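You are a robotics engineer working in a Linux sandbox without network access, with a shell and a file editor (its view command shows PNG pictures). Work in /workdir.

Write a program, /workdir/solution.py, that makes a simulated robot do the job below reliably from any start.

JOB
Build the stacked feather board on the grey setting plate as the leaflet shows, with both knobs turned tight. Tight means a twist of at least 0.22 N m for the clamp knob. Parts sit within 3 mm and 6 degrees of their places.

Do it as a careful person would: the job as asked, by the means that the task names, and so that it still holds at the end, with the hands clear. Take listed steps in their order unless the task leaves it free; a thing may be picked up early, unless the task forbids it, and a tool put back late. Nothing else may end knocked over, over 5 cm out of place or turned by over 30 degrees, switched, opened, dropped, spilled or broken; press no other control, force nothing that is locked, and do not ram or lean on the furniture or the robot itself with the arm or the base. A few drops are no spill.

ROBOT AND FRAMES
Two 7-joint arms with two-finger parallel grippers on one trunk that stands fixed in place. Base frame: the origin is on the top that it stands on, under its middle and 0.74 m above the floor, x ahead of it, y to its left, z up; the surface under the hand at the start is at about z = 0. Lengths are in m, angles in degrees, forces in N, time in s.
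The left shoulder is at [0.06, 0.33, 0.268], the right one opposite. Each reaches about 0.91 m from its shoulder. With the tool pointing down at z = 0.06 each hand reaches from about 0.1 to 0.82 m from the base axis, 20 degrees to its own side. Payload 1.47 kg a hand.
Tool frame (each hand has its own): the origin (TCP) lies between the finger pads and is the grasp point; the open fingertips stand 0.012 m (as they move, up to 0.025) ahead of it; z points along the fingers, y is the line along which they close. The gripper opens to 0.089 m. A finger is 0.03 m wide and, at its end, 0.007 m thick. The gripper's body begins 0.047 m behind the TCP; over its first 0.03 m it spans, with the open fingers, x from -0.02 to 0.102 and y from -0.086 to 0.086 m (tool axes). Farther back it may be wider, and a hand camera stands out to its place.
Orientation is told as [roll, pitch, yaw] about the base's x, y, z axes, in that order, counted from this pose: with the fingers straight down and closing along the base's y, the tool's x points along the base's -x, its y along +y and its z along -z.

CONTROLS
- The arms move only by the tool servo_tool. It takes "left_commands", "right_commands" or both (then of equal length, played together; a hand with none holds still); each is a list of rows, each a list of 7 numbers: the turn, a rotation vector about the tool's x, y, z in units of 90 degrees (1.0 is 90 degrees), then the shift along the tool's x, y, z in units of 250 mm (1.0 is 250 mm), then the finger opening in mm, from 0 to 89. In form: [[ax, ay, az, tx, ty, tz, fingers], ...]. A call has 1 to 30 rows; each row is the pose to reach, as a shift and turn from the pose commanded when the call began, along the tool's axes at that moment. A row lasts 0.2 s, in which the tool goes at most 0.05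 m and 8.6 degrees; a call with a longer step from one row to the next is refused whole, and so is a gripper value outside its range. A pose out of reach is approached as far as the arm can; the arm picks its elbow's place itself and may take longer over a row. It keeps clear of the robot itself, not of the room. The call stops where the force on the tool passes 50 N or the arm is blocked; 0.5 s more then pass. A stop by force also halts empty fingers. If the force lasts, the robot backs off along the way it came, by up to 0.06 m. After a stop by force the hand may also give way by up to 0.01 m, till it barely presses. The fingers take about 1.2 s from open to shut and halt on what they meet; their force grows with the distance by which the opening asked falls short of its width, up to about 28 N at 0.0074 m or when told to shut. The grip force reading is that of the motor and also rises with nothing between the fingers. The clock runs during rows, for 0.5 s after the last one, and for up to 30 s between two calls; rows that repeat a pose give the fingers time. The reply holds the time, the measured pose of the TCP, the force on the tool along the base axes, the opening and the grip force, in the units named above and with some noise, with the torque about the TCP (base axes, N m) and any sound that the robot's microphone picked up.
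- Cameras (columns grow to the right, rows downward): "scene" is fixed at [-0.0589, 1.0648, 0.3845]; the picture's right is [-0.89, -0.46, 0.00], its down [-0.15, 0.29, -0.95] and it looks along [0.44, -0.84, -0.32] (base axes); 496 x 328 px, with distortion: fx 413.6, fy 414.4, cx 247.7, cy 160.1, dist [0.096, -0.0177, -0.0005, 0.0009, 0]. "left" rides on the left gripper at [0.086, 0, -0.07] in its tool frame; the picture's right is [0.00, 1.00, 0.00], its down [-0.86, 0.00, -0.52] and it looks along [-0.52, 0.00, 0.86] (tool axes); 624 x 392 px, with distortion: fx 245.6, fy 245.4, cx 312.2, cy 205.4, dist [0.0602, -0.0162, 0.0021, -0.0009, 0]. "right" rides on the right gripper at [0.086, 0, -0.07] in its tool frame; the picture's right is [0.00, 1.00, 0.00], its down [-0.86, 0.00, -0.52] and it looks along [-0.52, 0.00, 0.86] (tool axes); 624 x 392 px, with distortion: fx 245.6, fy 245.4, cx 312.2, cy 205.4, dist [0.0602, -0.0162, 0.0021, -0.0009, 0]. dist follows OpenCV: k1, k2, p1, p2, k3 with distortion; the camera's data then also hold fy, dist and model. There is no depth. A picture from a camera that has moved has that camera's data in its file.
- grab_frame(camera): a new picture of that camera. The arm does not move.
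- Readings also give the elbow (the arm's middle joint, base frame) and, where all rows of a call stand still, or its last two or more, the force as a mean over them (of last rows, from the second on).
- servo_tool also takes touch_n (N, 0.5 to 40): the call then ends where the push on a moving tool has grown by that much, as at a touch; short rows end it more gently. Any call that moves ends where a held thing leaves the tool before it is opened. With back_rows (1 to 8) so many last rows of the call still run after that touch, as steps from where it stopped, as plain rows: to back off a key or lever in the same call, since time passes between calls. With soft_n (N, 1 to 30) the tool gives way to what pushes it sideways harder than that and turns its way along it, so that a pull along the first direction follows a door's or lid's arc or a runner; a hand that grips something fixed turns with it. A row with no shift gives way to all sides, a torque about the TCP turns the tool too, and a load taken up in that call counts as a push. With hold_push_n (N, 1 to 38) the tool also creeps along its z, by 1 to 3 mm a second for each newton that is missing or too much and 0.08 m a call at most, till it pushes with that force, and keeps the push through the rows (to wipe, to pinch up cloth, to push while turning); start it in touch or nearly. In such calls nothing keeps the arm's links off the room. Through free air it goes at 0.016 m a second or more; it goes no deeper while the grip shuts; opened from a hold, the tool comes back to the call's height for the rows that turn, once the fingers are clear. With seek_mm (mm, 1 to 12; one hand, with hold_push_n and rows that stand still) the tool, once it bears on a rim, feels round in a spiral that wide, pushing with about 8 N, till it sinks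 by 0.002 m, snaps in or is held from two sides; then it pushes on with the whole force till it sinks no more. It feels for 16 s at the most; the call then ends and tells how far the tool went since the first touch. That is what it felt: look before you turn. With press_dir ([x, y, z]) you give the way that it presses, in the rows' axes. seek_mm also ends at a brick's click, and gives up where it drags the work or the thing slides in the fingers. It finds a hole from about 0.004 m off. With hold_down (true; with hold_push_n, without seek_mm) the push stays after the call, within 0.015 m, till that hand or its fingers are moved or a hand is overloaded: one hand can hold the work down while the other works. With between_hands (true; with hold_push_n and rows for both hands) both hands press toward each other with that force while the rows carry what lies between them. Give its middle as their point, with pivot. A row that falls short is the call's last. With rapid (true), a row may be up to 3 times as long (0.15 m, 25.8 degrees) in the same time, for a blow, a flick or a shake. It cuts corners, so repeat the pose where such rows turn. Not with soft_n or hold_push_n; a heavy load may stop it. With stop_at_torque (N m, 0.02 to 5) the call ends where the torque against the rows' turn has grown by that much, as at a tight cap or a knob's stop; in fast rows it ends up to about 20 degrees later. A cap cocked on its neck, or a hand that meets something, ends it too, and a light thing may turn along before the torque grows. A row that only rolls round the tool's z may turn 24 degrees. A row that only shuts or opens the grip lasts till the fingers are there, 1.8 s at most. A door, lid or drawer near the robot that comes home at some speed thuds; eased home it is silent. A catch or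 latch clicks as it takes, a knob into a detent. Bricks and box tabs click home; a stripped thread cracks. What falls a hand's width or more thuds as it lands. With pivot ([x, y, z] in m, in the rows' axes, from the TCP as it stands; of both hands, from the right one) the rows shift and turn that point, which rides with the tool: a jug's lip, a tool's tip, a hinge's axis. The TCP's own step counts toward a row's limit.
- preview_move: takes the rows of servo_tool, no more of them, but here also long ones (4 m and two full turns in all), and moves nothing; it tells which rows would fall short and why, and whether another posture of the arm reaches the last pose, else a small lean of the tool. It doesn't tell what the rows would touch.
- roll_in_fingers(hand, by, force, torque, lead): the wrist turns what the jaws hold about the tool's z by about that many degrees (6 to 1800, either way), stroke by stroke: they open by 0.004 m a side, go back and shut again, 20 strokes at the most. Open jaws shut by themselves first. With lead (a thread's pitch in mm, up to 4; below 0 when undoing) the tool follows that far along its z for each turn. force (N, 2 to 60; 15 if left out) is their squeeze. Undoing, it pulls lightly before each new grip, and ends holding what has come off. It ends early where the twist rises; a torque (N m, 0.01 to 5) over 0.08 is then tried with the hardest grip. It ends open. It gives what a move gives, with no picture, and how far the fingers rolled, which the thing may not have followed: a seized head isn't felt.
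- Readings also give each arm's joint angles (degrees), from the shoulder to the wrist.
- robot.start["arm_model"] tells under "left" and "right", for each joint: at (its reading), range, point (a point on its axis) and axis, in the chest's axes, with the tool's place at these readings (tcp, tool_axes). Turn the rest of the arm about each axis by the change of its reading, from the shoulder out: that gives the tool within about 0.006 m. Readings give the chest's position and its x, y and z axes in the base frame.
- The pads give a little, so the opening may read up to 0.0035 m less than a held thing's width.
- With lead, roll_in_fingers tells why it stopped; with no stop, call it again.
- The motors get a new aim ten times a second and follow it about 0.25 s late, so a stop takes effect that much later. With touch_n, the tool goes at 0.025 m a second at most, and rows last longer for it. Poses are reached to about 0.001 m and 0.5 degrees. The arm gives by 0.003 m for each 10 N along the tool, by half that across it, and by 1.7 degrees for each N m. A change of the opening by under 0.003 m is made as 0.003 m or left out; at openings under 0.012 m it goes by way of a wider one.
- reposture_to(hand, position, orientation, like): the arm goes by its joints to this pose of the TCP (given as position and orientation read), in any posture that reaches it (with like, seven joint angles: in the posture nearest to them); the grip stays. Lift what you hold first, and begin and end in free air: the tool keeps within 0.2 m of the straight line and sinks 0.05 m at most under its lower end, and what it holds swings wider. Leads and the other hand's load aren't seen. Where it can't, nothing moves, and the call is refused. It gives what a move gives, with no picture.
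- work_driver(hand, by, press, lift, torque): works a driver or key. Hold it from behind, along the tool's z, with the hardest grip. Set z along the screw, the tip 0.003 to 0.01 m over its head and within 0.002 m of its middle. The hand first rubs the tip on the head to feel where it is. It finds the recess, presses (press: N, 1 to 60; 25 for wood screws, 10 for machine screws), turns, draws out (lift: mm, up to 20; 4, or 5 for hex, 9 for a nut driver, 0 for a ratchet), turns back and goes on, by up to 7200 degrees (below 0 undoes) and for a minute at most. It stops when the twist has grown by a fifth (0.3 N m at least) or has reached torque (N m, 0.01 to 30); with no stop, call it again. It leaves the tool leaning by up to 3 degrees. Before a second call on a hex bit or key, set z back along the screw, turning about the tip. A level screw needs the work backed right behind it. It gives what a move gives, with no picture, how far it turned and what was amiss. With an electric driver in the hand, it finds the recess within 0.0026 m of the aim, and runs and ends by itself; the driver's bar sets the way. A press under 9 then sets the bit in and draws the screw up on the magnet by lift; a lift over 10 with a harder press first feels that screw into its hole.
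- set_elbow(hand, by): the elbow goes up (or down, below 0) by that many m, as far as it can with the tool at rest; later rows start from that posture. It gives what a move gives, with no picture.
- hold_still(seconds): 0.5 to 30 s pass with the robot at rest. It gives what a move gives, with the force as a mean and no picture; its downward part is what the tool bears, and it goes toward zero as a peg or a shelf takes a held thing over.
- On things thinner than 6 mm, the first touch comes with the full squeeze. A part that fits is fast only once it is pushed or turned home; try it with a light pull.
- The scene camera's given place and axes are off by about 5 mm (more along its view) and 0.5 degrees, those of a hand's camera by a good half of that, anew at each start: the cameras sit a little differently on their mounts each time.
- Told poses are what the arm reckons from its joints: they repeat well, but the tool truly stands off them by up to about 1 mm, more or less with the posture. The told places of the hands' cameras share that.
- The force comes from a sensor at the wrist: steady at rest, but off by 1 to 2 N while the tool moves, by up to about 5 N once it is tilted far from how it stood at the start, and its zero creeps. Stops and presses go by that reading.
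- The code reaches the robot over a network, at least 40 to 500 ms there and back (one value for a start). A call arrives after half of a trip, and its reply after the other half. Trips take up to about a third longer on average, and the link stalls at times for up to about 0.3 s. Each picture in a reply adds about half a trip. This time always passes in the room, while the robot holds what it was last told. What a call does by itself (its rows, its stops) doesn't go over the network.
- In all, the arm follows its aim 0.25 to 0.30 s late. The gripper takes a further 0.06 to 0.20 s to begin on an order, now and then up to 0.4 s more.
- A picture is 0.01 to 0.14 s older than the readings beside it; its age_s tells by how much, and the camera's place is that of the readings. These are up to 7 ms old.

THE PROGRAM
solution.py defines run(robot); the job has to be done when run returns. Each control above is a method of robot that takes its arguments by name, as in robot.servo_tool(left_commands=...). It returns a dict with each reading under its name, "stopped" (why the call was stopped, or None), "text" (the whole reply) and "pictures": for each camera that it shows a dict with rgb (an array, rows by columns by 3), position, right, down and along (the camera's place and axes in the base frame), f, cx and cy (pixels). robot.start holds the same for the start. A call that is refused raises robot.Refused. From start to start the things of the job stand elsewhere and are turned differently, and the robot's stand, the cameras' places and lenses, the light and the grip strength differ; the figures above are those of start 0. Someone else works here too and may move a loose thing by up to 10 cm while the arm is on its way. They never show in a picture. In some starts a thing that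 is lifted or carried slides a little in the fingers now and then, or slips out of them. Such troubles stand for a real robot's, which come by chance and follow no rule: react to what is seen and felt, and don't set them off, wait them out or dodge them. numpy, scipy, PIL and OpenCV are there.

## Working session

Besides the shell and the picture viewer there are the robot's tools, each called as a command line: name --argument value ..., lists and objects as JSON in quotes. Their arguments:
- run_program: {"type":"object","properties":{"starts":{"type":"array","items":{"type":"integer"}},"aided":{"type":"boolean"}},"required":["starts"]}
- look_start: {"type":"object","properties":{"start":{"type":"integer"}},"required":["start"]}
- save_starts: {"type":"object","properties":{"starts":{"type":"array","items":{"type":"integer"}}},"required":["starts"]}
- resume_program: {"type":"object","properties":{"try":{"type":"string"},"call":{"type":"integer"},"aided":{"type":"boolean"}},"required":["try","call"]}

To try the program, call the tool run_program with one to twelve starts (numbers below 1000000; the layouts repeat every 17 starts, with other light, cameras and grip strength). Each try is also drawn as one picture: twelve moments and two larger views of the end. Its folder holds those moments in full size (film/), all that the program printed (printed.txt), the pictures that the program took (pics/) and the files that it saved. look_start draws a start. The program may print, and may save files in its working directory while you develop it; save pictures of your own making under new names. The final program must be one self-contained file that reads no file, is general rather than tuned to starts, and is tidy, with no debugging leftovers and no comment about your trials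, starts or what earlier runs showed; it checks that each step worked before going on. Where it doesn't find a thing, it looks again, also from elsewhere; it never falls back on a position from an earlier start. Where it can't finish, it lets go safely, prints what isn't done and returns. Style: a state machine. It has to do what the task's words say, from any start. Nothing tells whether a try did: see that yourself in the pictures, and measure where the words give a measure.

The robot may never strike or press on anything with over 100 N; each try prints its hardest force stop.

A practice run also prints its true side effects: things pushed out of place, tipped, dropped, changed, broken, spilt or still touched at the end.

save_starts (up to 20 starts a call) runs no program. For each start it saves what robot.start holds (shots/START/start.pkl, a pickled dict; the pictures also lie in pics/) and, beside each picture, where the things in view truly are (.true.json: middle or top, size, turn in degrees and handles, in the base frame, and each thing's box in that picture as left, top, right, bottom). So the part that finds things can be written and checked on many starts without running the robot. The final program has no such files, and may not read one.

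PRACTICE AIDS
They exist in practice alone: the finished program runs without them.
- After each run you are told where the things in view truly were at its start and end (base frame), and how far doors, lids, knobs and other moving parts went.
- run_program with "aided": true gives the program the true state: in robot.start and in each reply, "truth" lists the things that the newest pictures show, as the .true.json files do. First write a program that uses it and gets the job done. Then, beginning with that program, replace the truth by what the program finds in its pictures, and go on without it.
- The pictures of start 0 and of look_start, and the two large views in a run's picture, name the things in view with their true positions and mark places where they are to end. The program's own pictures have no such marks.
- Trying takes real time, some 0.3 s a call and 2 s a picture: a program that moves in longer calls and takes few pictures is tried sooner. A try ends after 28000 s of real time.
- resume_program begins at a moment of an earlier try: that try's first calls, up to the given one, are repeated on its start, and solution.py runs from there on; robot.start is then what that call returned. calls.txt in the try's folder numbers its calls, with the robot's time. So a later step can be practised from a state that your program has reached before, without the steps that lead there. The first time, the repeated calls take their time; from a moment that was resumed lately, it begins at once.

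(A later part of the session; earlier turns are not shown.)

```bash
cd /workdir; sed -n 1,400p src/g_job.py
```

```text
# ------------------------------------------------------------------ the job

Step = collections.namedtuple("Step", "shape tier x")
STEPS = [Step(BAR, 0, 0),
         Step(BODY, 0, 0), *[Step(FEATHER, 0, x) for x in POCKET_X], *[Step(SPACER, 0, x) for x in STUD_X],
         Step(BODY, 1, 0), *[Step(FEATHER, 1, x) for x in POCKET_X], *[Step(KNOB, 1, x) for x in STUD_X]]
TIER_Z = (9 * MM, 56 * MM)
STROKE, PITCH, TIGHT = 216, 1.25 * MM, 0.38  # a knob's turn per grip (degrees), its thread, its final twist (N m)
MOST_FAULTS, MOST_CHOICES, MOST_TOLL = 50, 200, 3.3

# How a part goes in: the heights over its seat (m) at which it enters and at which it is let go, the
# push (N) that tells of a miss, and the offsets (mm) at which it is tried.
Fitting = collections.namedtuple("Fitting", "mouth let_go force offsets")
FITTINGS = {
    BAR: Fitting(0.009, 0.0065, 2, [(0, y) for y in (0, 0, 0.5, -0.5, 1, -1)]),
    BODY: Fitting(None, 0.0005, 6, [(x, 0) for x in (0, 0.9, -0.9, 1.8, -1.8)]),
    FEATHER: Fitting(0.016, 0.0005, 2.5, [(0, 0), (0, 0), (0.7, 0), (-0.7, 0), (0, 0.7), (0, -0.7)]),
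    SPACER: Fitting(None, 0.0005, 6, [(0, 0)] * 3),
    KNOB: Fitting(None, 0.014, 6, [(0, 0), (1, 0), (-1, 0), (0, 1), (0, -1)]),
}

# Which arm takes which part in which hold, and where to; step is None when it is only put elsewhere.
Plan = collections.namedtuple("Plan", "arm part hold pick place target step")


class Job:
    """The state machine. Each state is a method that returns the next one; a Fault leads to `recover`."""

    def __init__(self, robot):
        self.robot = robot
        self.arms = [Arm(robot, "left"), Arm(robot, "right")]
        self.crew, self.views, self.parked = [], [], set()
        self.plate = self.bench = self.plan = self.in_hand = self.sighted = None
        self.placed, self.slack, self.hints = {}, set(), []
        self.setbacks, self.tries, self.faults, self.attempt = [], collections.Counter(), 0, 0

    def run(self, state):
        while state:
            debug_state(self, state)  #dbg
            try:
                state = state()
            except (Fault, self.robot.Refused) as fault:
                print(f"{state.__name__}: {fault}")
                self.faults += 1
                if self.plan:
                    self.blame(fault)
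                state = self.recover if self.bench and self.faults < MOST_FAULTS else self.give_up

    def blame(self, fault):
        """Notes the poses of the tool that had a part in a fault, so that later plans shun them."""
        arm, _, _, pick, place = self.plan[:5]
        if not isinstance(fault, OutOfReach):
            self.setbacks.append((arm, pick.goal, 1))
        elif self.in_hand is None:
            self.setbacks.append((arm, pick.goal, 3))
        else:
            self.setbacks += [(arm, pick.goal, 1.5), (arm, place.goal, 1.5)]

    # ---- where things belong

    @property
    def step(self):
        return next((step for step in STEPS if step not in self.placed or step in self.slack), None)

    def seat(self, step):
        """The pose in which a step's part belongs, from the measured poses of the parts under it."""
        def under(other):
            return self.placed[other].pose if other in self.placed else self.seat(other)

        if step.shape is BAR:
            return self.plate @ GROOVE
        if step.shape is FEATHER:
            return under(Step(BODY, step.tier, 0)) @ flat(step.x * MM, -49.15 * MM, 3 * MM)
        on_body = 0 if step.shape is BODY else BODY.height
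        return under(STEPS[0]) @ flat(step.x * MM, 0, TIER_Z[step.tier] + on_body)

    def mouth(self, step):
        """How high over its seat a step's part enters: the rim of its pocket, or the tips of the studs."""
        return FITTINGS[step.shape].mouth or GROOVE[2, 3] + STUD_TOP - self.seat(step)[2, 3]

    def finished_boxes(self):
        return [box for step in STEPS for box in Part(step.shape, self.seat(step)).boxes()]

    def askew(self):
        """Whether the top body has to be squared up before the next part goes on."""
        step = Step(BODY, self.step.tier, 0)
        if step not in self.placed or self.tries["squaring", step] >= 4 or Step(KNOB, 1, STUD_X[0]) in self.placed:
            return False
        slots = apply(inv(self.seat(step)) @ self.placed[step].pose, lift([(x, 0) for x in STUD_X], 0))
        return np.abs(slots[:, 1]).max() > (0.003 if self.step.shape is FEATHER else 0.0012)

    def in_seat(self, step, T):
        """Whether a part at T sits where it belongs; a body may lie anywhere along its slots."""
        off = inv(self.seat(step)) @ T
        play = (0.0025, 0.008 if step.shape is BODY else 0.0025, 0.0025)
        turn = wrap(yaw_of(off), step.shape.period) if step.shape.period > 90 else 0
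        return all(np.abs(off[:3, 3]) < play) and abs(turn) < 6 and off[2, 2] > 0.995

    def build_in(self, step, part):
        if step not in self.placed:
            self.bench.loose.remove(part)
            self.bench.built.append(part)
            self.placed[step], part.fallen = part, False

    def lose(self, part, where):
        """Forgets where a part is, and notes where to look for it."""
        for parts in (self.bench.loose, self.bench.built):
            parts[:] = [other for other in parts if other is not part]
        self.placed = {step: other for step, other in self.placed.items() if other is not part}
        self.hints.append((part.shape, where[:2, 3]))

    def holding(self):
        return abs(self.plan.arm.gap - self.plan.hold.width) < 4

    def check_grip(self):
        if not self.holding():
            raise Fault(f"the {self.plan.part.shape.name} is not between the fingers")

    # ---- getting about

    def planner(self, arm, but=None, others_parked=True, more=()):
        if self.bench:
            boxes = self.bench.boxes(but)
        else:
            boxes = [block(0, 0, 0, 3000, 3000, 200), block(980, 0, 0, 1000, 3000, 480)]
        for other in self.arms:
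            if other is not arm:
                boxes = boxes + other.chain.column(65) + [TRUNK]
                if not others_parked:
                    T, links = other.chain.balls(other.joints)
                    boxes += [(pose(ball[:3]), np.zeros(3), ball[3])
                              for ball in [*links, *carried(T, hand_balls(89))] if ball[3] > 0.012]
        return Planner(arm.chain, boxes + list(more))

    def travel(self, arm, joints, goal, make_room=True):
        """Takes an arm by its joints to a posture, after parking the other one."""
        for other in self.arms:
            if make_room and other is not arm and other not in self.parked:
                self.park(other)
        balls, held = hand_balls(round(arm.opening)), None
        if self.in_hand is not None and arm is self.plan.arm:
            held = self.plan.part
            balls = np.vstack([balls, load_balls(held.shape, self.in_hand)])
        planner = self.planner(arm, held, others_parked=False)
        for detours in range(3):
            if stops := planner.route(arm.joints, joints, balls, detours):
                self.parked.discard(arm)
                with contextlib.suppress(self.robot.Refused):
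                    for stop in stops[:-1]:
                        arm.reposture(stop, arm.chain.forward(stop)[0])
                    return arm.reposture(joints, goal)
                print("   refused", arm.hand, arm.joints.round(), [stop.round() for stop in stops])  #dbg
        raise OutOfReach(f"the {arm.hand} arm has no clear route")

    def park(self, arm):
        bearing = np.copysign(52, arm.chain.base[1])
        goal = flat(*arm.chain.base, 0.3, bearing) @ flat(0.42, 0, 0, 180) @ DOWN
        self.travel(arm, arm.chain.posture(goal, 0), goal, make_room=False)
        self.parked.add(arm)

    def look_from(self, arm, x, y, z, yaw):
        """A view from this place, or None where the arm cannot get there."""
        goal = flat(x, y, z, yaw) @ DOWN
        planner = self.planner(arm)
        joints = planner.stance(goal)[0] if planner.hand_gap(goal, hand_balls(89)) > 0.01 else None
        if joints is None:
            return None
        try:
            self.travel(arm, joints, goal)
        except OutOfReach:
            return None
        if arm.opening < 89:
            arm.set_fingers(89)
        return arm.look()

    def look_at(self, place, arm, yaws=None, height=0.13, back=0.02):
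        """A view of a place from the first of these sides that the arm can get to, or None."""
        for yaw in yaws or yaw_of(arm.aim @ DOWN) + np.array([0, 40, -40, 90, -90, 180]):
            if view := self.look_from(arm, *(flat(*place, height, yaw) @ flat(-back, 0))[:3, 3], yaw):
                return view
        return None

    def look_round(self, place, height, back):
        """Views of a place from three sides, as far as an arm gets there."""
        views = []
        for arm in sorted(self.crew, key=lambda arm: norm(arm.chain.base - place) + 0.2 * (arm in self.parked)):
            out = place - arm.chain.base
            for side in np.degrees(np.arctan2(out[1], out[0])) + np.array([60, 180, 300]):
                view = (self.look_at(place, arm, [side, side + 35, side - 35], height, back)
                        or self.look_at(place, arm, [side, side + 35, side - 35], height + 0.07, back - 0.04))
                views += [view] if view else []
            if len(views) > 1:
                break
        return views

    # ---- making plans

    def toll(self, arm, goal):
        """How much has gone wrong for an arm at or near a pose of its tool."""
        return sum(weight * np.exp(-(norm(T[:3, 3] - goal[:3, 3]) / 0.03) ** 2)
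                   * (0.2 + np.exp(-(norm(turn_of(inv(T) @ goal)) / 12) ** 2))
                   for other, T, weight in self.setbacks if other is arm)

    def reach(self, planner, arm, goal, opening, least=0.003):
        return planner.reach(goal, opening, least) if self.toll(arm, goal) < MOST_TOLL else None

    def placings(self, arm, step):
        """For each hold with which the arm can fit the step's part: hold, reach and target."""
        planner, seat, found = self.planner(arm), self.seat(step), []
        wrist = -arm.chain.wrist_sense * STROKE / 2 if step.shape is KNOB else 0
        known = {}
        for hold in FITTING_HOLDS[step.shape]:
            options = []
            for turn in range(0, 360, 36 if step.shape is KNOB else step.shape.period or 30):
                target = seat @ flat(0, 0, 0, turn)
                goal = raised(target, FITTINGS[step.shape].let_go) @ hold.frame
                key = (goal.round(5) + 0.0).tobytes()
                if key not in known:
                    known[key] = self.reach(planner, arm, goal, hold.width + 6, 0.0015)
                if known[key]:
                    cost = abs(known[key].joints[6] - wrist) / 90 + self.toll(arm, goal)
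                    options.append((cost, turn, known[key], target))
            if options:
                found.append((hold, *min(options)[2:]))
        return found

    def fitting_plan(self, step, parts, placings, strained):
        """The best way to take one of the parts straight to its seat, or None."""
        plans = []
        for part, arm in itertools.product(parts, placings):
            planner = self.planner(arm, part)
            for hold, place, target in placings[arm]:
                pick = not part.fallen and self.reach(planner, arm, part.pose @ hold.frame, hold.opening)
                if pick and pick.strained <= strained:
                    cost = (hold.cost + self.toll(arm, pick.goal) + self.toll(arm, place.goal) + (arm in self.parked)
                            + max(0, 1 - pick.gap / 0.01) + 1.5 * place.strained
                            + abs(pick.joints[6] - place.joints[6]) / 500)
                    plans.append((cost, Plan(arm, part, hold, pick, place, target, step)))
        return min(plans, key=lambda pair: pair[0])[1] if plans else None

    def picks(self, part, holds, strained, more=()):
        """The ways to lift a part from where it lies, the handiest first: cost, arm, hold and reach."""
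        planners = {arm: self.planner(arm, part, more=more) for arm in self.crew}
        ways = [(hold.cost + self.toll(arm, part.pose @ hold.frame), arm, hold) for arm in self.crew for hold in holds]
        for cost, arm, hold in sorted(ways, key=lambda way: way[0]):
            pick = self.reach(planners[arm], arm, part.pose @ hold.frame, hold.opening)
            if pick and pick.strained <= strained:
                yield cost + 3 * max(0, 1 - pick.gap / 0.012), arm, hold, pick

    def shifting_plan(self, part, holds, strained, takers, lying=np.eye(4)):
        """A way to lay the part where one of the takers, pairs of arm and hold, gets it with ease; or None."""
        def easy(arm, goal, opening, least):
            reach = self.reach(planners[arm], arm, goal, opening, least)
            return reach if reach and not reach.strained else None

        picks = sorted(itertools.islice(self.picks(part, holds, strained), 8), key=lambda way: way[0])
        planners = {arm: self.planner(arm, part, more=self.finished_boxes()) for arm in self.crew}
        for spot, yaw in itertools.product(self.bench.free_spots(part)[:120:3] if picks else (), range(0, 360, 30)):
            target = flat(*spot, yaw)
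            if any(easy(arm, target @ lying @ hold.frame, hold.opening, 0.004 if part.fallen else 0.01)
                   for arm, hold in takers):
                for _, arm, hold, pick in picks:
                    if place := easy(arm, target @ hold.landing, hold.opening, 0.003):
                        return Plan(arm, part, hold, pick, place, target @ lying, None)
        return None

    def righting_plan(self, part, strained):
        """A way to turn a fallen part nearer to upright, or else to lay it where that can be done; or None."""
        for lying, holds in fallen_holds(part):
            if upright(part.shape, lying):
                onward, then = None, FITTING_HOLDS[part.shape][:2]
            else:
                onward, then = next(fallen_holds(Part(part.shape, lying)), (lying, []))
            takers = [(arm, hold) for hold in sorted(then, key=lambda hold: hold.cost)[:2] for arm in self.crew]
            if not np.array_equal(onward, lying) and (plan := self.shifting_plan(part, holds, strained, takers, lying)):
                return plan
        return None

    def clearing_plan(self):
        """A way to right a fallen part, or to shift one that the board would make hard to get at; or None."""
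        for part, strained in itertools.product(self.bench.loose, (False, True)):
            holds, plan = SHIFTING_HOLDS[part.shape], None
            if self.tries["clearing", part] >= 3:
                continue
            if part.fallen:
                plan = self.righting_plan(part, strained)
            elif self.placed or part.shape is BAR or any(self.picks(part, holds, strained, self.finished_boxes())):
                continue
            else:
                plan = self.shifting_plan(part, holds, strained, [(self.crew[0], FITTING_HOLDS[part.shape][0])])
            self.tries["clearing", part] += bool(plan or strained)
            if plan:
                return plan
        return None

    def go_down_on(self, step, T, holds, wrist):
        """Brings open fingers down around a part that is built in, as if it lay at T."""
        part, options = self.placed[step], []
        for arm, hold in itertools.product(self.crew, holds):
            if reach := self.reach(self.planner(arm, part), arm, T @ hold.frame, hold.opening):
                cost = (hold.cost + self.toll(arm, reach.goal) + (arm in self.parked) + 2 * reach.strained
                        + abs(reach.joints[6] - arm.chain.wrist_sense * wrist) / 90)
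                options.append((cost, Plan(arm, part, hold, reach, reach, T, step)))
        if not options:
            raise Fault(f"the {part.shape.name} on the board cannot be reached")
        self.plan = min(options, key=lambda pair: pair[0])[1]
        arm, _, hold, reach = self.plan[:4]
        self.travel(arm, reach.joints, reach.hover)
        arm.set_fingers(hold.opening)
        arm.glide(raised(reach.goal, 0.025))
        if arm.feel(reach.goal, 3):
            raise Fault(f"the fingers met something beside the {part.shape.name}")

    # ---- states: getting to know the bench

    def seek_plate(self):
        left, right = self.arms
        for arm, y, yaw in ((left, 0.17, 0), (left, 0.5, 0), (left, 0.3, 90), (right, -0.2, -20), (left, 0.62, 90)):
            view = self.look_from(arm, 0.3, y, 0.26, yaw)
            self.plate = find_plate([view]) if view else None
            if self.plate is not None:
                self.views.append((arm, view))
                return self.survey
        raise Fault("the setting plate is not in sight")

    def survey(self):
        """Each arm that reaches the plate looks over its side of the bench and checks its camera on the plate."""
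        x, y = self.plate[:2, 3]
        crew = [arm for arm in self.arms if norm(arm.chain.base - (x, y)) < 0.7]
        stations = [(y + dy, np.copysign(90, dy)) for dy in (0.3, 0.13, 0.01, -0.1, -0.27, -0.44)]
        for arm in crew:
            views = [self.look_from(arm, 0.34, station, 0.26, yaw) for station, yaw in stations
                     if arm is min(crew, key=lambda other: abs(other.chain.base[1] - station))]
            self.views += [(arm, view) for view in views if view]
            views = [self.look_from(arm, x + dx, y + dy, z, yaw) for dx, dy, z, yaw in (
                (0, -0.05, 0.2, -90), (0.03, 0, 0.15, 180), (0, 0.04, 0.17, 90), (0.03, -0.02, 0.2, 20),
                (0.02, -0.16, 0.18, 90))]
            views = [view for view in views if view] + [view for owner, view in self.views
                                                        if owner is arm and apart(view.camera, self.plate) < 0.3]
            mount, plate, match = calibrate(views, self.plate)
            pickle.dump([dict(rgb=v.rgb.astype(np.uint8), f=v.focal[0], fy=v.focal[1], cx=v.centre[0], cy=v.centre[1], dist=v.dist, tool=v.tool, mount=v.mount.copy()) for v in views], open(f"cal_{arm.hand}.pkl", "wb"))  #dbg
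            print("calibrated", arm.hand, len(views), mount[:3, 3] / MM, plate[:2, 3] / MM, "%.2f %.2f" % (yaw_of(plate), match))  #dbg
            if match > 0.7:
                arm.mount[:], self.plate = mount, plate
                self.crew.append(arm)
        pickle.dump([dict(rgb=v.rgb.astype(np.uint8), f=v.focal[0], fy=v.focal[1], cx=v.centre[0], cy=v.centre[1], dist=v.dist, tool=v.tool, mount=v.mount.copy()) for _, v in self.views], open("survey.pkl", "wb"))  #dbg
        if not self.crew:
            raise Fault("the setting plate cannot be measured")
        self.bench = Bench([view for _, view in self.views], self.plate)
        print(dict(collections.Counter(part.shape.name for part in self.bench.loose)))  #dbg
        return self.choose

    def search(self):
        """Has the whole bench looked over for the next step's part."""
        self.tries["search", self.step] += 1
        if self.tries["search", self.step] > 2:
            print(f"No {self.step.shape.name} is to be found.")
            return self.give_up
        self.hints += [(self.step.shape, np.array([x, self.plate[1, 3] + dy]))
                       for dy in (-0.66, 0.44, -0.44, 0.22, -0.22, 0) for x in (0.22, 0.45)]
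        return self.choose

    def hunt(self):
        """Looks round a place where a missing part may have got to, upright or not."""
        shape, place = self.hints.pop()
        views = self.look_round(place, 0.2, 0)
        for view in views:
            self.bench.update(view, place, 0.18)
            debug_save(self, view, "hunt", shape=shape.name, place=place)  #dbg
        T = self.bench.find_fallen(views, shape, place, 0.18, self.seat(self.step))
        if T is None:
            return self.choose
        self.hints.append((shape, place))
        self.sighted = Part(shape, T, fallen=True)
        return self.examine

    def examine(self):
        """Sees from close by how a fallen part lies; it may after all be in its seat."""
        part, step = self.sighted, self.step
        middle = apply(part.pose, SKINS[part.shape][:, :3]).mean(0)
        self.bench.loose.append(part)
        views = self.look_round(middle[:2], middle[2] + 0.12, 0.07)
        self.bench.loose.remove(part)
        T = self.bench.find_fallen(views, part.shape, middle[:2], 0.06, self.seat(step))
        part.pose = part.pose if T is None else T
        [debug_save(self, view, "examine", shape=part.shape.name, held=part.pose) for view in views]  #dbg
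        print("   lies", apply(part.pose, SKINS[part.shape][:, :3]).mean(0) / MM, -part.pose[2, :3], [(t["centre"], t["tilt"]) for t in self.robot.truth or [] if norm(np.array(t["centre"]) - middle) < 0.03])  #dbg
        self.bench.loose.append(part)
        if step.shape is part.shape is not KNOB and self.in_seat(step, part.pose):
            self.build_in(step, part)
            part.pose = self.seat(step)
        return self.choose

    # ---- states: fetching a part

    def choose(self):
        """Picks the part, the arm and the hold for the next step, or for a part that has to be shifted first."""
        step, self.plan = self.step, None
```

```bash
cd /workdir; sed -n 400,730p src/g_job.py; cat dev/debug.py
```

```text
        step, self.plan = self.step, None
        self.hints = [(shape, place) for shape, place in self.hints if self.bench.lacks(shape)]
        self.tries["choice"] += 1
        if step is None:
            return self.finish
        if self.tries["choice"] > MOST_CHOICES:
            return self.give_up
        if self.hints:
            return self.hunt
        if step in self.slack:
            return self.regain_knob
        self.plan = self.clearing_plan()
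        if self.plan:
            return self.approach
        if self.askew():
            return self.square_up
        parts = [part for part in self.bench.loose if part.shape is step.shape]
        if not parts:
            return self.search
        placings = {arm: self.placings(arm, step) for arm in self.crew}
        fitters = [(arm, hold) for arm in self.crew for hold, _, _ in placings[arm]]
        for strained in (False, True) if fitters else ():
            self.plan = self.plan or self.fitting_plan(step, parts, placings, strained)
            for part in [part for part in parts if not part.fallen]:
                self.plan = self.plan or self.shifting_plan(part, SHIFTING_HOLDS[part.shape], strained, fitters)
        if not self.plan:
            for part in parts if fitters else ():
                self.lose(part, part.pose)
            self.setbacks = [(arm, T, weight / 2) for arm, T, weight in self.setbacks]
            self.faults += 6
            raise Fault(f"no {step.shape.name} can be brought to its seat")
        return self.approach

    def approach(self):
        """Looks at the part from above; it or its neighbours may have been moved since they were last seen."""
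        arm, part, hold, pick, place = self.plan[:5]
        print("  ", self.plan.step and self.plan.step[1:], "fallen" * part.fallen, part.shape.name, (part.pose[:2, 3] / MM).round(), arm.hand, pick.joints.round(), "gap", round(pick.gap / MM), "lean", round(tilt_of(pick.goal)), round(tilt_of(place.goal)), "strained" * int(pick.strained), "place strained" * int(place.strained))  #dbg
        view = self.look_at(part.pose[:2, 3], arm) if tilt_of(pick.goal) > 30 and not part.fallen else None
        self.travel(arm, pick.joints, pick.hover)
        if not arm.can_reach(place.hover):
            self.setbacks.append((arm, place.goal, 3))
            self.plan = None
            raise Fault(f"the {arm.hand} arm could not bring the {part.shape.name} to its place")
        arm.set_fingers(hold.opening)
        view = view or arm.look()
        debug_save(self, view, "approach", held=part.pose, shape=part.shape.name)  #dbg
        shown = self.bench.update(view, part.pose[:2, 3])
        if part not in (self.bench.loose if part.fallen else shown):
            self.lose(part, part.pose)
            raise Fault(f"the {part.shape.name} is not where it was")
        pick = self.planner(arm, part).reach(part.pose @ hold.frame, hold.opening, 0.001)
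        if not pick:
            raise Fault(f"there is no room to take the {part.shape.name} this way")
        self.plan = self.plan._replace(pick=pick)
        return self.take

    def take(self):
        """Goes down, makes sure from close by that the part is still there, grips and lifts it."""
        arm, part, hold, pick = self.plan[:4]
        if not arm.can_glide(pick.goal):
            raise OutOfReach(f"the {part.shape.name} is out of reach this way")
        self.tries["taking", part] += 1
        arm.glide(pick.hover)
        arm.glide(raised(pick.goal, 0.03))
        if not part.fallen:
            view = arm.look()
            close = self.bench.refit(view, part, (2, 2, 0, 0, 0, 2 if part.shape.period else 0))
            d = inv(part.pose) @ close.pose; print("   close", d[:2, 3] / MM, "%.1f" % yaw_of(d), "%.2f %.2f" % close[1:])  #dbg
            debug_save(self, view, "close", held=close.pose, shape=part.shape.name)  #dbg
            if close.seen > 0.3 and (close.match < 0.35 or apart(close.pose, part.pose) > 0.003):
                raise Fault(f"the {part.shape.name} has been moved")
        if arm.feel(pick.goal, 4):
            raise Fault(f"the fingers met something beside the {part.shape.name}")
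        arm.set_fingers(0)
        print("   gap %.1f" % arm.gap, (arm.pose[:3, 3] - pick.goal[:3, 3]) / MM)  #dbg
        self.check_grip()
        self.tries["taking", part] = 0
        self.in_hand = inv(raised(pick.goal, arm.pose[2, 3] - pick.goal[2, 3])) @ part.pose
        arm.rise(pick.hover[2, 3])
        return self.carry

    def carry(self):
        arm, place = self.plan.arm, self.plan.place
        self.check_grip()
        self.travel(arm, place.joints, place.hover)
        self.check_grip()
        self.attempt = 0
        return self.line_up if self.plan.step else self.set_down

    def set_down(self):
        """Puts the held part on the table and sees whether it stands there."""
        arm, part, hold, _, place, target, _ = self.plan
        arm.glide(raised(place.goal, 0.03))
        arm.feel(place.goal, 3)
        print("   set down", (arm.pose[:3, 3] - place.goal[:3, 3]) / MM, bool(arm.stopped), "gap %.1f" % arm.gap)  #dbg
        debug_look(self, arm, "landing") if part.fallen else 0  #dbg
        arm.set_fingers(hold.opening)
        part.pose, self.in_hand = target, None
        arm.rise(place.hover[2, 3])
        if not upright(part.shape, target):
            self.lose(part, target)
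            return self.choose
        part.pose, part.fallen = flat(*target[:2, 3], 0, yaw_of(target)), False
        view = self.look_at(target[:2, 3], arm) or arm.look()
        debug_save(self, view, "down", held=part.pose, shape=part.shape.name)  #dbg
        if part not in self.bench.update(view, target[:2, 3]):
            self.lose(part, target)
            if self.bench.lacks(part.shape):
                raise Fault(f"the {part.shape.name} does not stand where it was put")
        return self.choose

    # ---- states: fitting a part

    def line_up(self):
        """Holds the part over its seat and measures both in one picture."""
        arm, part, _, _, _, target, step = self.plan
        if self.attempt == len(FITTINGS[part.shape].offsets):
            raise Fault(f"the {part.shape.name} does not go in")
        over = raised(target, self.mouth(step) + 0.012) @ inv(self.in_hand)
        if self.attempt:
            arm.glide(over)
        elif arm.feel(over, 4):
            raise Fault(f"the {part.shape.name} met something above its seat")
        self.check_grip()
        view = arm.look()
        part.pose = view.tool @ self.in_hand
        base = self.placed[Step(BODY, step.tier, 0)] if step.shape is FEATHER else self.bench.plate
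        found = self.bench.refit(view, base, (2, 2, 1.5, 0, 0, 1) if step.shape is FEATHER else (1, 1, 1, 0, 0, 0.2))
        d = inv(base.pose) @ found.pose; print("   base", d[:3, 3] / MM, "%.1f" % yaw_of(d), "%.2f %.2f" % found[1:], end="")  #dbg
        guess, seen = raised(part.pose, found.pose[2, 3] - base.pose[2, 3]), self.bench.masked(view, part)
        held = fit([(seen, edges) for edges in silhouette(view, part.shape, guess)], guess,
                   (3, 1, 0, 0, 0, 0), (12, 8, 5, 3, 2.5), inv(self.in_hand))
        shift = self.in_hand[:3, :3] @ (inv(guess) @ held.pose)[:3, 3]
        print("   held", shift[:2] / MM, "%.2f %.2f" % held[1:])  #dbg
        debug_save(self, view, "lineup", held=held.pose, base=found.pose)  #dbg
        if (held.match < 0.35 or not -0.003 < shift[0] < 0.0019) and self.tries["grip", step] < 3:
            self.tries["grip", step] += 1
            raise Fault(f"the {part.shape.name} has slid in the fingers")
        self.sighted = found.pose @ inv(base.pose) @ target @ inv(guess) @ part.pose
        self.in_hand = self.in_hand @ inv(guess) @ held.pose
        return self.enter

    def enter(self):
        """Tries the part's leading end in the mouth of its seat, with a light touch; the bar goes in end first."""
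        arm, part, hold, _, _, _, step = self.plan
        fitting = FITTINGS[part.shape]
        side = np.sign(hold.frame[0, 3]) * (part.shape is BAR)
        lead = np.array([0.095 * side, 0.0065 * (part.shape is FEATHER), 0])
        dip = pose(lead * 0.98, (0, 2 * side, 0)) @ inv(pose(lead)) if side else np.eye(4)
        mouth = self.sighted @ flat(*np.array(fitting.offsets[self.attempt]) * MM, self.mouth(step))
        goal, point = mouth @ dip @ inv(self.in_hand), apply(self.in_hand, lead)
        before = arm.force  #dbg
        touched = (arm.settle(raised(goal, 0.0018), point, 0.25 * MM)
                   or arm.feel(raised(arm.aim, -0.006), fitting.force, 0.0013))
        print("   enter", fitting.offsets[self.attempt], arm.miss(goal, point) / MM, arm.force - before, touched)  #dbg
        if part.shape is BAR and not touched:
            arm.glide(arm.aim @ self.in_hand @ flat(side * 0.0023, 0) @ inv(self.in_hand), 0.001)
            touched = arm.feel(mouth @ flat(side * 0.0003, 0, -0.0022) @ inv(self.in_hand), 5, 0.001)
            print("   level", touched, arm.force - before)  #dbg
        if part.shape is SPACER and touched:
            arm.servo([arm.aim] * 2, hold_push_n=6, seek_mm=4)
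            print(arm.text[-300:])  #dbg
            touched = arm.pose[2, 3] > goal[2, 3] - 0.003
        self.attempt += 1
        return self.line_up if touched else self.start_thread if part.shape is KNOB else self.lower

    def lower(self):
        arm, part, hold, _, place, _, _ = self.plan
        goal = raised(self.sighted, FITTINGS[part.shape].let_go) @ inv(self.in_hand)
        arm.feel(raised(arm.aim, goal[2, 3] - arm.pose[2, 3]), 9)
        print("   lowered", (arm.pose[:3, 3] - goal[:3, 3]) / MM, arm.force, bool(arm.stopped)) if arm.stopped else 0  #dbg
        self.check_grip()
        if arm.pose[2, 3] > goal[2, 3] + 0.006:
            raise Fault(f"the {part.shape.name} stops short of its seat")
        arm.set_fingers(hold.width + 6)
        self.in_hand = None
        self.build_in(self.step, part)
        arm.glide(raised(arm.aim, 0.02), 0.01)
        arm.rise(place.hover[2, 3])
        return self.check

    def square_up(self):
        """Shuts the jaws on the back rail of the top body, which draws it to the middle of its slots."""
        step = Step(BODY, self.step.tier, 0)
        self.tries["squaring", step] += 1
        self.go_down_on(step, self.seat(step), [hold for hold in FITTING_HOLDS[BODY] if hold.frame[1, 3] > 0], 0)
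        arm, _, hold, reach = self.plan[:4]
        arm.settle(reach.goal, np.zeros(3), 0.3 * MM)
        arm.set_fingers(0)
        print("   squared", arm.hand, arm.gap, arm.force)  #dbg
        arm.set_fingers(hold.width + 8)
        arm.rise(reach.hover[2, 3])
        return self.check

    def check(self):
        """Sees whether the part lies in its seat, and where the body under it has got to."""
        arm, part, _, _, _, _, step = self.plan
        view = arm.look()
        plate = self.bench.refit(view, self.bench.plate, (1.5, 1.5, 1.5, 0, 0, 0.4))
        view.tool = self.plate @ inv(plate.pose) @ view.tool
        for other in dict.fromkeys([Step(BODY, step.tier, 0), step] if step.shape is not BAR else [step]):
            if other == step:
                part.pose = self.seat(step)
            found = self.bench.refit(view, self.placed[other], (2, 2, 0, 0, 0, 2 if other.shape.period > 90 else 0))
            d = inv(self.seat(other)) @ found.pose; print("   check", other.shape.name, d[:2, 3] / MM, "%.1f" % yaw_of(d), "%.2f %.2f" % found[1:], end="")  #dbg
            self.placed[other].pose = found.pose
        print()  #dbg
        debug_save(self, view, "check", held=part.pose, shape=part.shape.name)  #dbg
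        if found.seen > 0.25 and not (found.match > 0.4 and self.in_seat(step, found.pose)):
            if part.shape is KNOB:
                self.slack.add(step)
            elif self.tries["squaring", step] == 0:
                self.lose(part, part.pose)
            raise Fault(f"the {part.shape.name} is not in its seat")
        return self.choose

    # ---- states: turning a knob

    def start_thread(self):
        """Sets the knob on the thread and turns it on a little."""
        arm, part, hold, _, _, _, step = self.plan
        if not arm.feel(raised(arm.aim, -0.008), 3, 0.002):
            raise Fault("the knob does not meet its thread")
        print("   knob z %.1f" % ((arm.pose @ self.in_hand)[2, 3] / MM), arm.joints)  #dbg
        arm.twist((arm.pose @ self.in_hand)[:2, 3], STROKE / 2, 8, PITCH)
        self.check_grip()
        part.pose, self.in_hand = arm.pose @ self.in_hand, None
        self.build_in(step, part)
        self.slack.add(step)
        arm.set_fingers(hold.opening)
        return self.find_axis

    def regain_knob(self):
        self.go_down_on(self.step, self.placed[self.step].pose, FITTING_HOLDS[KNOB], 0)
        return self.find_axis

    def find_axis(self):
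        """Sees the knob's brass ring from two sides and centres the open hand on it."""
        arm, part = self.plan[:2]
        views = [arm.look()]
        arm.roll(-STROKE / 2)
        views.append(arm.look())
        found = fit([(view, KNOB_RING) for view in views], part.pose, (2, 2, 2, 0, 0, 0), (9, 7, 5, 3, 2))
        print("   axis", (found.pose[:3, 3] - part.pose[:3, 3]) / MM, found.pose[:3, 3] / MM, "%.2f" % found.match)  #dbg
        debug_save(self, views[0], "axis", held=found.pose)  #dbg
        if found.match < 0.3:
            raise Fault("the knob is not seen on its stud")
        part.pose = found.pose
        arm.settle(pose(found.pose[:3, 3] - apply(arm.aim, inv(self.plan.hold.frame)[:3, 3])) @ arm.aim,
                   np.zeros(3), 0.25 * MM)
        self.attempt = 0
        return self.screw

    def screw(self):
        """One stroke on the knob, which ends early where the twist grows."""
        arm, part, hold = self.plan[:3]
        self.attempt += 1
        if self.attempt > 16:
            raise Fault("the knob does not get tight")
        idle, start = arm.moment[2], arm.aim
        arm.set_fingers(0)
        self.check_grip()
        force = arm.force  #dbg
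        arm.twist(arm.aim[:2, 3], STROKE, 8, PITCH, stop_at_torque=0.12)
        print("   stroke", arm.force - force, "%.2f" % arm.moment[2], round(arm.joints[6]), bool(arm.stopped)) if arm.stopped or self.attempt == 2 else 0  #dbg
        for _ in range(10 if arm.stopped else 0):
            arm.twist(arm.aim[:2, 3], 4, 1.5, 0)
            print("   %.2f" % (arm.moment[2] - idle), end="")  #dbg
            if arm.moment[2] - idle > TIGHT:
                self.slack.remove(self.plan.step)
                break
        part.pose = arm.aim @ inv(hold.frame)
        arm.set_fingers(hold.opening)
        if self.plan.step in self.slack:
            arm.roll(-36 * round((yaw_of(start) - yaw_of(arm.aim) + 18) % 360 / 36 - 0.5))
            return self.screw
        print("  z %.1f" % (part.pose[2, 3] / MM))  #dbg
        arm.rise(self.plan.place.hover[2, 3])
        return self.check

    # ---- states: when something has gone wrong, and the end

    def recover(self):
        """Brings the hand up and looks. A part that it still holds is put back where it came from;
        one that could not be taken twice is examined, as it may not be standing upright."""
        if not self.plan:
            return self.choose
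        arm, part, hold, pick = self.plan[:4]
        debug_look(self, arm, "recover")  #dbg
        if self.in_hand is not None and not self.holding():
            self.lose(part, arm.pose)
            self.in_hand = None
        elif self.in_hand is None and part.fallen:
            self.lose(part, part.pose)
        if self.in_hand is None and arm.opening < hold.width:
            arm.set_fingers(min(max(arm.gap + 10, hold.opening), 89))
        arm.rise(HOVER)
        if self.in_hand is None:
            self.bench.update(arm.look(), arm.pose[:2, 3], 0.16)
            self.plan = None
            if self.tries["taking", part] > 1 and part in self.bench.loose:
                self.bench.loose.remove(part)
                self.sighted = Part(part.shape, part.pose, fallen=True)
                return self.examine
            return self.choose
        self.plan = self.plan._replace(place=pick, target=pick.goal @ inv(hold.frame), step=None)
        return self.carry

    def give_up(self):
        """Sets down what is still held, draws the hand clear and says what is left to do."""
        with contextlib.suppress(Fault, self.robot.Refused):
            if self.plan:
                arm = self.plan.arm
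                if self.in_hand is not None and self.holding():
                    arm.feel(raised(arm.aim, -(arm.pose @ self.in_hand)[2, 3]), 3)
                arm.set_fingers(min(arm.gap + 12, 89))
                arm.rise(HOVER)
        print("Not done:", ", ".join(step.shape.name for step in STEPS if step not in self.placed or step in self.slack))

    def finish(self):
        for arm in self.crew:
            if arm not in self.parked:
                self.park(arm)
        print("The feather board is built.")


def run(robot):
    job = Job(robot)
    job.run(job.seek_plate)


import pickle, os, sys, traceback
np.set_printoptions(precision=2, suppress=True, linewidth=200)
CALLS = [0]; SAVED = []; STOP_AT = globals().get('STOP_AT')
SHAPES = {s.name: s for s in (PLATE, BAR, BODY, FEATHER, SPACER, KNOB)}
Shape.__reduce__ = lambda s: (shape_named, (s.name,))
def shape_named(n): return SHAPES[n]
class Counting:
    def __init__(s, r): s.r = r; s.start = r.start; s.Refused = r.Refused; s.last = r.start; s.truth = None
    def __getattr__(s, n):
        f = getattr(s.r, n)
        def g(**k):
            out = f(**k)
            CALLS[0] += 1
            if 't' in out: s.last = out
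            if out.get('truth'): s.truth = out['truth']
            return out
        return g
class P(pickle.Pickler):
    def persistent_id(s, o):
        if isinstance(o, Counting): return 'robot'
        if isinstance(o, Shape): return 'shape:' + o.name
        if isinstance(o, type) and globals().get(o.__name__) is o and o.__module__ == Job.__module__: return 'class:' + o.__name__
def debug_state(job, state):
    n = state.__name__
    if n in ('choose', 'line_up', 'start_thread') or n.startswith('recover'):
        if n != 'line_up': print(f'[{n} call {CALLS[0]} t {job.robot.last["t"]:.0f}]')
        v = job.views; job.views = []
        with open(f'state_{CALLS[0]}.pkl', 'wb') as f: P(f).dump((job, n, CALLS[0]))
        job.views = v
    if CALLS[0] > globals().get('CAP', 1500): raise SystemExit
    if STOP_AT and n == 'choose' and len(job.placed) >= STOP_AT: raise SystemExit
def debug_save(job, view, tag, **more):
    SAVED.append(dict(tag=tag, call=CALLS[0], step=STEPS.index(job.step) if job.step else -1, rgb=view.rgb.astype(np.uint8), focal=view.focal, centre=view.centre, dist=view.dist, tool=view.tool, mount=view.mount.copy(), gap=job.plan.arm.gap if job.plan else 89,
        in_hand=job.in_hand, target=job.plan.target if job.plan else None, built=[(p.shape.name, p.pose) for p in job.bench.built], loose=[(p.shape.name, p.pose) for p in job.bench.loose], plate=job.plate, truth=job.robot.truth, **more))
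def debug_look(job, arm, tag, **more):
    debug_save(job, arm.look(), tag, shape=job.plan.part.shape.name, **more)
def run(robot):
    robot = Counting(robot)
    sys.stdout = open('log.txt', 'w', buffering=1)
    try:
        if globals().get('RESUME'):
            class U(pickle.Unpickler):
                def persistent_load(s, k): return robot if k == 'robot' else SHAPES[k[6:]] if k.startswith('shape:') else globals()[k[6:]]
            import io, base64, zlib
            job, n, CALLS[0] = U(io.BytesIO(zlib.decompress(base64.b64decode(RESUME)))).load()
            job.run(getattr(job, globals().get('RESUME_STATE') or n))
        else:
            job = Job(robot); job.run(job.seek_plate)
    except SystemExit: pass
    except Exception: traceback.print_exc(file=sys.stdout)
    pickle.dump(SAVED, open('views.pkl', 'wb'))
    sys.stdout = sys.__stdout__
```

```bash
cd /workdir; cat dev/lib.py dev/x13.py dev/testplan.py; cat fl lg; ./fl 033
```

```text
import glob,pickle,json,time,sys
exec(''.join(open(f).read() for f in sorted(glob.glob('/workdir/src/[a-z]_*.py'))))
np.set_printoptions(precision=3,suppress=True,linewidth=170)
def load(f): return pickle.load(open(f,'rb'))
_a=np.radians(31.1); CAM=np.eye(4); CAM[:3,:3]=np.array([[0,1,0],[-np.cos(_a),0,-np.sin(_a)],[-np.sin(_a),0,np.cos(_a)]]).T; CAM[:3,3]=[0.086,0,-0.07]
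def mkview(p,g=88.8): return View(p,camera_frame(p)@inv(CAM),CAM,g)
OFF={'feather':(-0.008,-0.0115),'feather board body':(0,-0.007),'clamp knob':(0.002,0),'spacer':(0,0),'mitre bar':(0,0)}
SH={'feather':FEATHER,'feather board body':BODY,'clamp knob':KNOB,'spacer':SPACER,'mitre bar':BAR}
def true_pose(t): return flat(t['centre'][0],t['centre'][1],t['foot_top_z'][0],t['yaw'])@flat(-OFF[t['name']][0],-OFF[t['name']][1])
def overlay(v,items,k=2.0,crop=None,mask=False,gamma=1.0):
    im=v.rgb[...,::-1].copy()
    if mask: im[v.hidden>0]=im[v.hidden>0]*0.7+[40,0,40]
    im=cv2.resize((255*(im/255)**gamma).clip(0,255).astype(np.uint8),None,fx=k,fy=k,interpolation=cv2.INTER_CUBIC)
    for P,col in items:
        for u in v.project(P): cv2.circle(im,tuple(int(x) for x in ((u+0.5)*k-0.5)*16),12,col,-1,cv2.LINE_AA,4)
    if crop: im=im[int(crop[1]*k):int(crop[3]*k),int(crop[0]*k):int(crop[2]*k)]
    return im[::-1,::-1]
def sheet(ims,n,name='a'):
    ims=list(ims)
    while len(ims)%n: ims.append(ims[0]*0)
    cv2.imwrite(f'/workdir/v/{name}.png',np.vstack([np.hstack(ims[i:i+n]) for i in range(0,len(ims),n)]))
class Fake:
    def __init__(s,start): s.start=start
def survey(s):
    d=load(sorted(glob.glob(f'/workdir/runs/00[789]_start{s}/survey.pkl'))[-1])
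    arms={h:Arm(Fake(d['start']),h) for h in ('left','right')}
    truth={}
    for w in d['views']:
        arms[w['hand']].pose=w['pose']; w['view']=arms[w['hand']].view_of(w['pic'])
    for t in sum([w['truth'] or [] for w in d['views']],list(d['start'].get('truth',[]))):
        truth[(t['name'],tuple(np.round(t['centre'],3)))]=t
    return d,arms,list(truth.values())
SN={s.name:s for s in (PLATE,BAR,BODY,FEATHER,SPACER,KNOB)}
def views(run):
    L=load(sorted(glob.glob(f"/workdir/runs/{run}*/views.pkl"),key=len)[0])
    for w in L:
        w['view']=View(dict(rgb=w['rgb'],f=w['focal'][0],fy=w['focal'][1],cx=w['centre'][0],cy=w['centre'][1],dist=w['dist']),w['tool'],w['mount'],w['gap'])
    return L
def show(w,k=1.25,crop=None,gamma=0.8,mask=False):
    sh=SN[w['shape']] if 'shape' in w else STEPS[w['step']].shape; it=[]
    if 'held' in w: it.append((apply(w['held'],sh.edges[:,:3]),(0,0,255)))
    elif w['in_hand'] is not None: it.append((apply(w['tool']@w['in_hand'],sh.edges[:,:3]),(0,255,255)))
    if 'base' in w: it.append((apply(w['base'],(BODY if sh is FEATHER else PLATE).edges[:,:3]),(255,0,0)))
    im=np.ascontiguousarray(overlay(w['view'],it,k,crop,mask,gamma)); cv2.putText(im,f"{w['tag']} s{w['step']} c{w['call']}",(5,15),0,0.5,(255,255,255)); return im
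def state(run,call):
    class U(pickle.Unpickler):
        def persistent_load(s,k): return None if k=='robot' else SN[k[6:]] if k.startswith('shape:') else globals()[k[6:]]
    return U(open(sorted(glob.glob(f"/workdir/runs/{run}*/state_{call}.pkl"),key=len)[0],'rb')).load()[0]
def pic(run,pat,mount=None,gap=88):
    out=[]
    for f in sorted(glob.glob(f'/workdir/runs/{run}*/pics/{pat}.png')):
        p=json.load(open(f[:-4]+'.json')); p['rgb']=cv2.imread(f)[...,::-1]; out.append((f,mkview(p,gap)))
    return out
def benchmap(b,extra=(),k=700):
    im=np.full((int(0.85*k),int(1.7*k),3),255,np.uint8)
    px=lambda P: np.stack([(0.9-P[...,1])*k,(0.85-P[...,0])*k],-1).round().astype(np.int32)
    u=px(b.cells[b.bare]); ok=(u[:,0]>=0)&(u[:,0]<im.shape[1])&(u[:,1]>=0)&(u[:,1]<im.shape[0]); 
    for q in u[ok]: cv2.circle(im,tuple(map(int,q)),2,(190,220,235),-1)
    for boxes,col in ((b.fixtures,(0,0,255)),([x for p in b.loose for x in p.boxes()],(0,120,0)),([x for p in b.built for x in p.boxes()],(200,0,0))):
        for box in boxes: cv2.polylines(im,[cv2.convexHull(px(corners_of(box)))],True,col,1)
    for P in extra: cv2.circle(im,tuple(map(int,px(np.array(P)))),5,(255,0,255),2)
    return im
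Part.fallen=False
exec(open('/workdir/dev/lib.py').read())
def debug_state(*a): pass
run=sys.argv[1]; j=state(run,sys.argv[2]); step=j.step; print(step.shape.name,step[1:])
parts=[p for p in j.bench.loose if p.shape is step.shape]
print([(p.pose[:2,3].round(3),round(yaw_of(p.pose)),p.fallen) for p in parts],[(a.hand,T[:3,3].round(3),w) for a,T,w in j.setbacks])
for a in j.crew:
    print(a.hand,'placings',[(r.joints.round(),r.strained) for h,r,t in j.placings(a,step)])
    for part in parts:
        pl=j.planner(a,part)
        for h in SHIFTING_HOLDS[step.shape]:
            g=part.pose@h.frame; gap=min(pl.hand_gap(raised(g,s*max(HOVER-g[2,3],0.06)),hand_balls(h.opening)) for s in (0,0.05,0.1,0.2,0.35,0.5,0.75,1))
            print('%d/%d/%s'%(tilt_of(g),gap*1000,'' if gap<0.003 else pl.reach(g,h.opening) is not None),end=' ')
        print()
cv2.imwrite('/workdir/v/'+sys.argv[3]+'.png',benchmap(j.bench,[p.pose[:3,3] for p in parts]))
# dry run of the planning over the 17 layouts
from lib import *
from multiprocessing import Pool
def debug_state(*a): pass
def one(s):
    t0=time.time(); d,arms,truth=survey(s); b=load(f'bench{s}.pkl'); out=[]
    class R(Fake): Refused=KeyError
    j=Job(R(d['start'])); j.plate=b['plate']; j.bench=B=Bench.__new__(Bench)
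    B.plate=Part(PLATE,j.plate); B.cells=grid((0,-0.9),(0.85,1.1),0,LEAFLET.grain); B.bare=b['bare']; B.fixtures=b['fixtures']; B.loose=[Part(SN[n],T) for n,T in b['loose']]; B.built=[]
    j.crew=[a for a in j.arms if norm(a.chain.base-j.plate[:2,3])<0.7]; line=''; worst=0
    for _ in range(40):
        t1=time.time()
        try: st=j.choose()
        except Fault as e: out.append(f'   {e} {[h.round(3) for h in j.hints]}'); break
        worst=max(worst,time.time()-t1)
        if st==j.finish: break
        if st!=j.approach: out.append(f'   {st.__name__}'); break
        p=j.plan; j.parked={a for a in j.arms if a is not p.arm}
        line+=(p.arm.hand[0] if p.step else p.arm.hand[0].upper())+'!'*int(p.pick.strained)+"'"*int(p.place.strained)
        if not p.step: out.append(f'   shift {p.part.shape.name} {p.part.pose[:2,3]} -> {p.target[:2,3]} lean {tilt_of(p.hold.frame):.0f} gap {p.pick.gap*1000:.0f}')
        p.part.pose=p.target
        if p.step: j.build_in(p.step,p.part)
    return s,line,out,time.time()-t0,worst,j.plate[1,3]
if __name__=='__main__':
    with Pool(2) as p:
        for s,line,out,t,w,y in p.imap(one,[int(a) for a in sys.argv[1:] if a!='-v'] or range(17)):
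            print(s,'y%.2f'%y,line,round(t),round(w)); [print(o) for o in out if '-v' in sys.argv or 'shift' not in o]
#!/bin/bash
# fault summary of a run
for d in $(ls -d /workdir/runs/$1 2>/dev/null || ls -d /workdir/runs/$1*); do echo "== ${d##*/}"; grep -E "^[a-z_]+: |Not done|built|Error|^No " $d/log.txt | sed 's/(stopped[^:]*: /(/; s/; the commanded.*//' | cut -c1-${W:-130} | awk '{if(!($0 in n))o[++k]=$0; n[$0]++} END{for(i=1;i<=k;i++)print "  " n[o[i]] "x " o[i]}'; done
#!/bin/bash
# lg RUN [grep -v patterns]
for d in $(ls -d /workdir/runs/$1 2>/dev/null || ls -d /workdir/runs/$1*); do echo "== $d"; grep -v -e "^   see " -e "^   plate" ${2:+-E -e "$2"} $d/log.txt | sed 's/  */ /g; s/\[ /[/g' | cut -c1-${W:-140}; done
== 033_start13
  1x line_up: the spacer has slid in the fingers
  1x check: the feather is not in its seat
  7x choose: no feather can be brought to its seat
  1x Not done: feather, feather, feather, feather, knob, knob
== 033_start17
  1x approach: the right arm has no clear route
  1x The feather board is built.
== 033_start18
  1x lower: the feather stops short of its seat
  1x take: the feather has been moved
  1x approach: the right arm has no clear route
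  1x The feather board is built.
== 033_start2
  1x carry: the left arm was stopped (the held thing left the tool
  7x choose: no mitre bar can be brought to its seat
  1x Not done: mitre bar, body, feather, feather, feather, feather, feather, spacer, spacer, body, feather, feather, feather, feather, 
== 033_start21
  2x carry: the left arm was stopped (the held thing left the tool
  1x approach: the feather is not where it was
  1x carry: the right arm has no clear route
  1x line_up: the feather has slid in the fingers
  1x take: the left hand was stopped (the held thing left the tool
  1x choose: no feather can be brought to its seat
  1x The feather board is built.
== 033_start22
  1x take: the spacer has been moved
  1x take: the feather is out of reach this way
  1x approach: the left arm has no clear route
  3x approach: the feather is not where it was
  1x The feather board is built.
== 033_start24
  1x take: the spacer has been moved
  1x The feather board is built.
== 033_start29
  1x take: the feather has been moved
  1x approach: the right arm could not bring the feather to its place
  1x take: the feather is out of reach this way
  7x choose: no feather can be brought to its seat
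  1x Not done: feather, knob, knob
== 033_start3
  1x The feather board is built.
== 033_start6
  2x approach: the right arm could not bring the feather to its place
  1x take: the feather has been moved
  1x The feather board is built.
== 033_start8
  1x line_up: the feather does not go in
  1x take: the feather has been moved
  7x choose: no feather can be brought to its seat
  1x Not done: feather, knob, knob
== 033_start9
  1x take: the feather has been moved
  1x The feather board is built.
```

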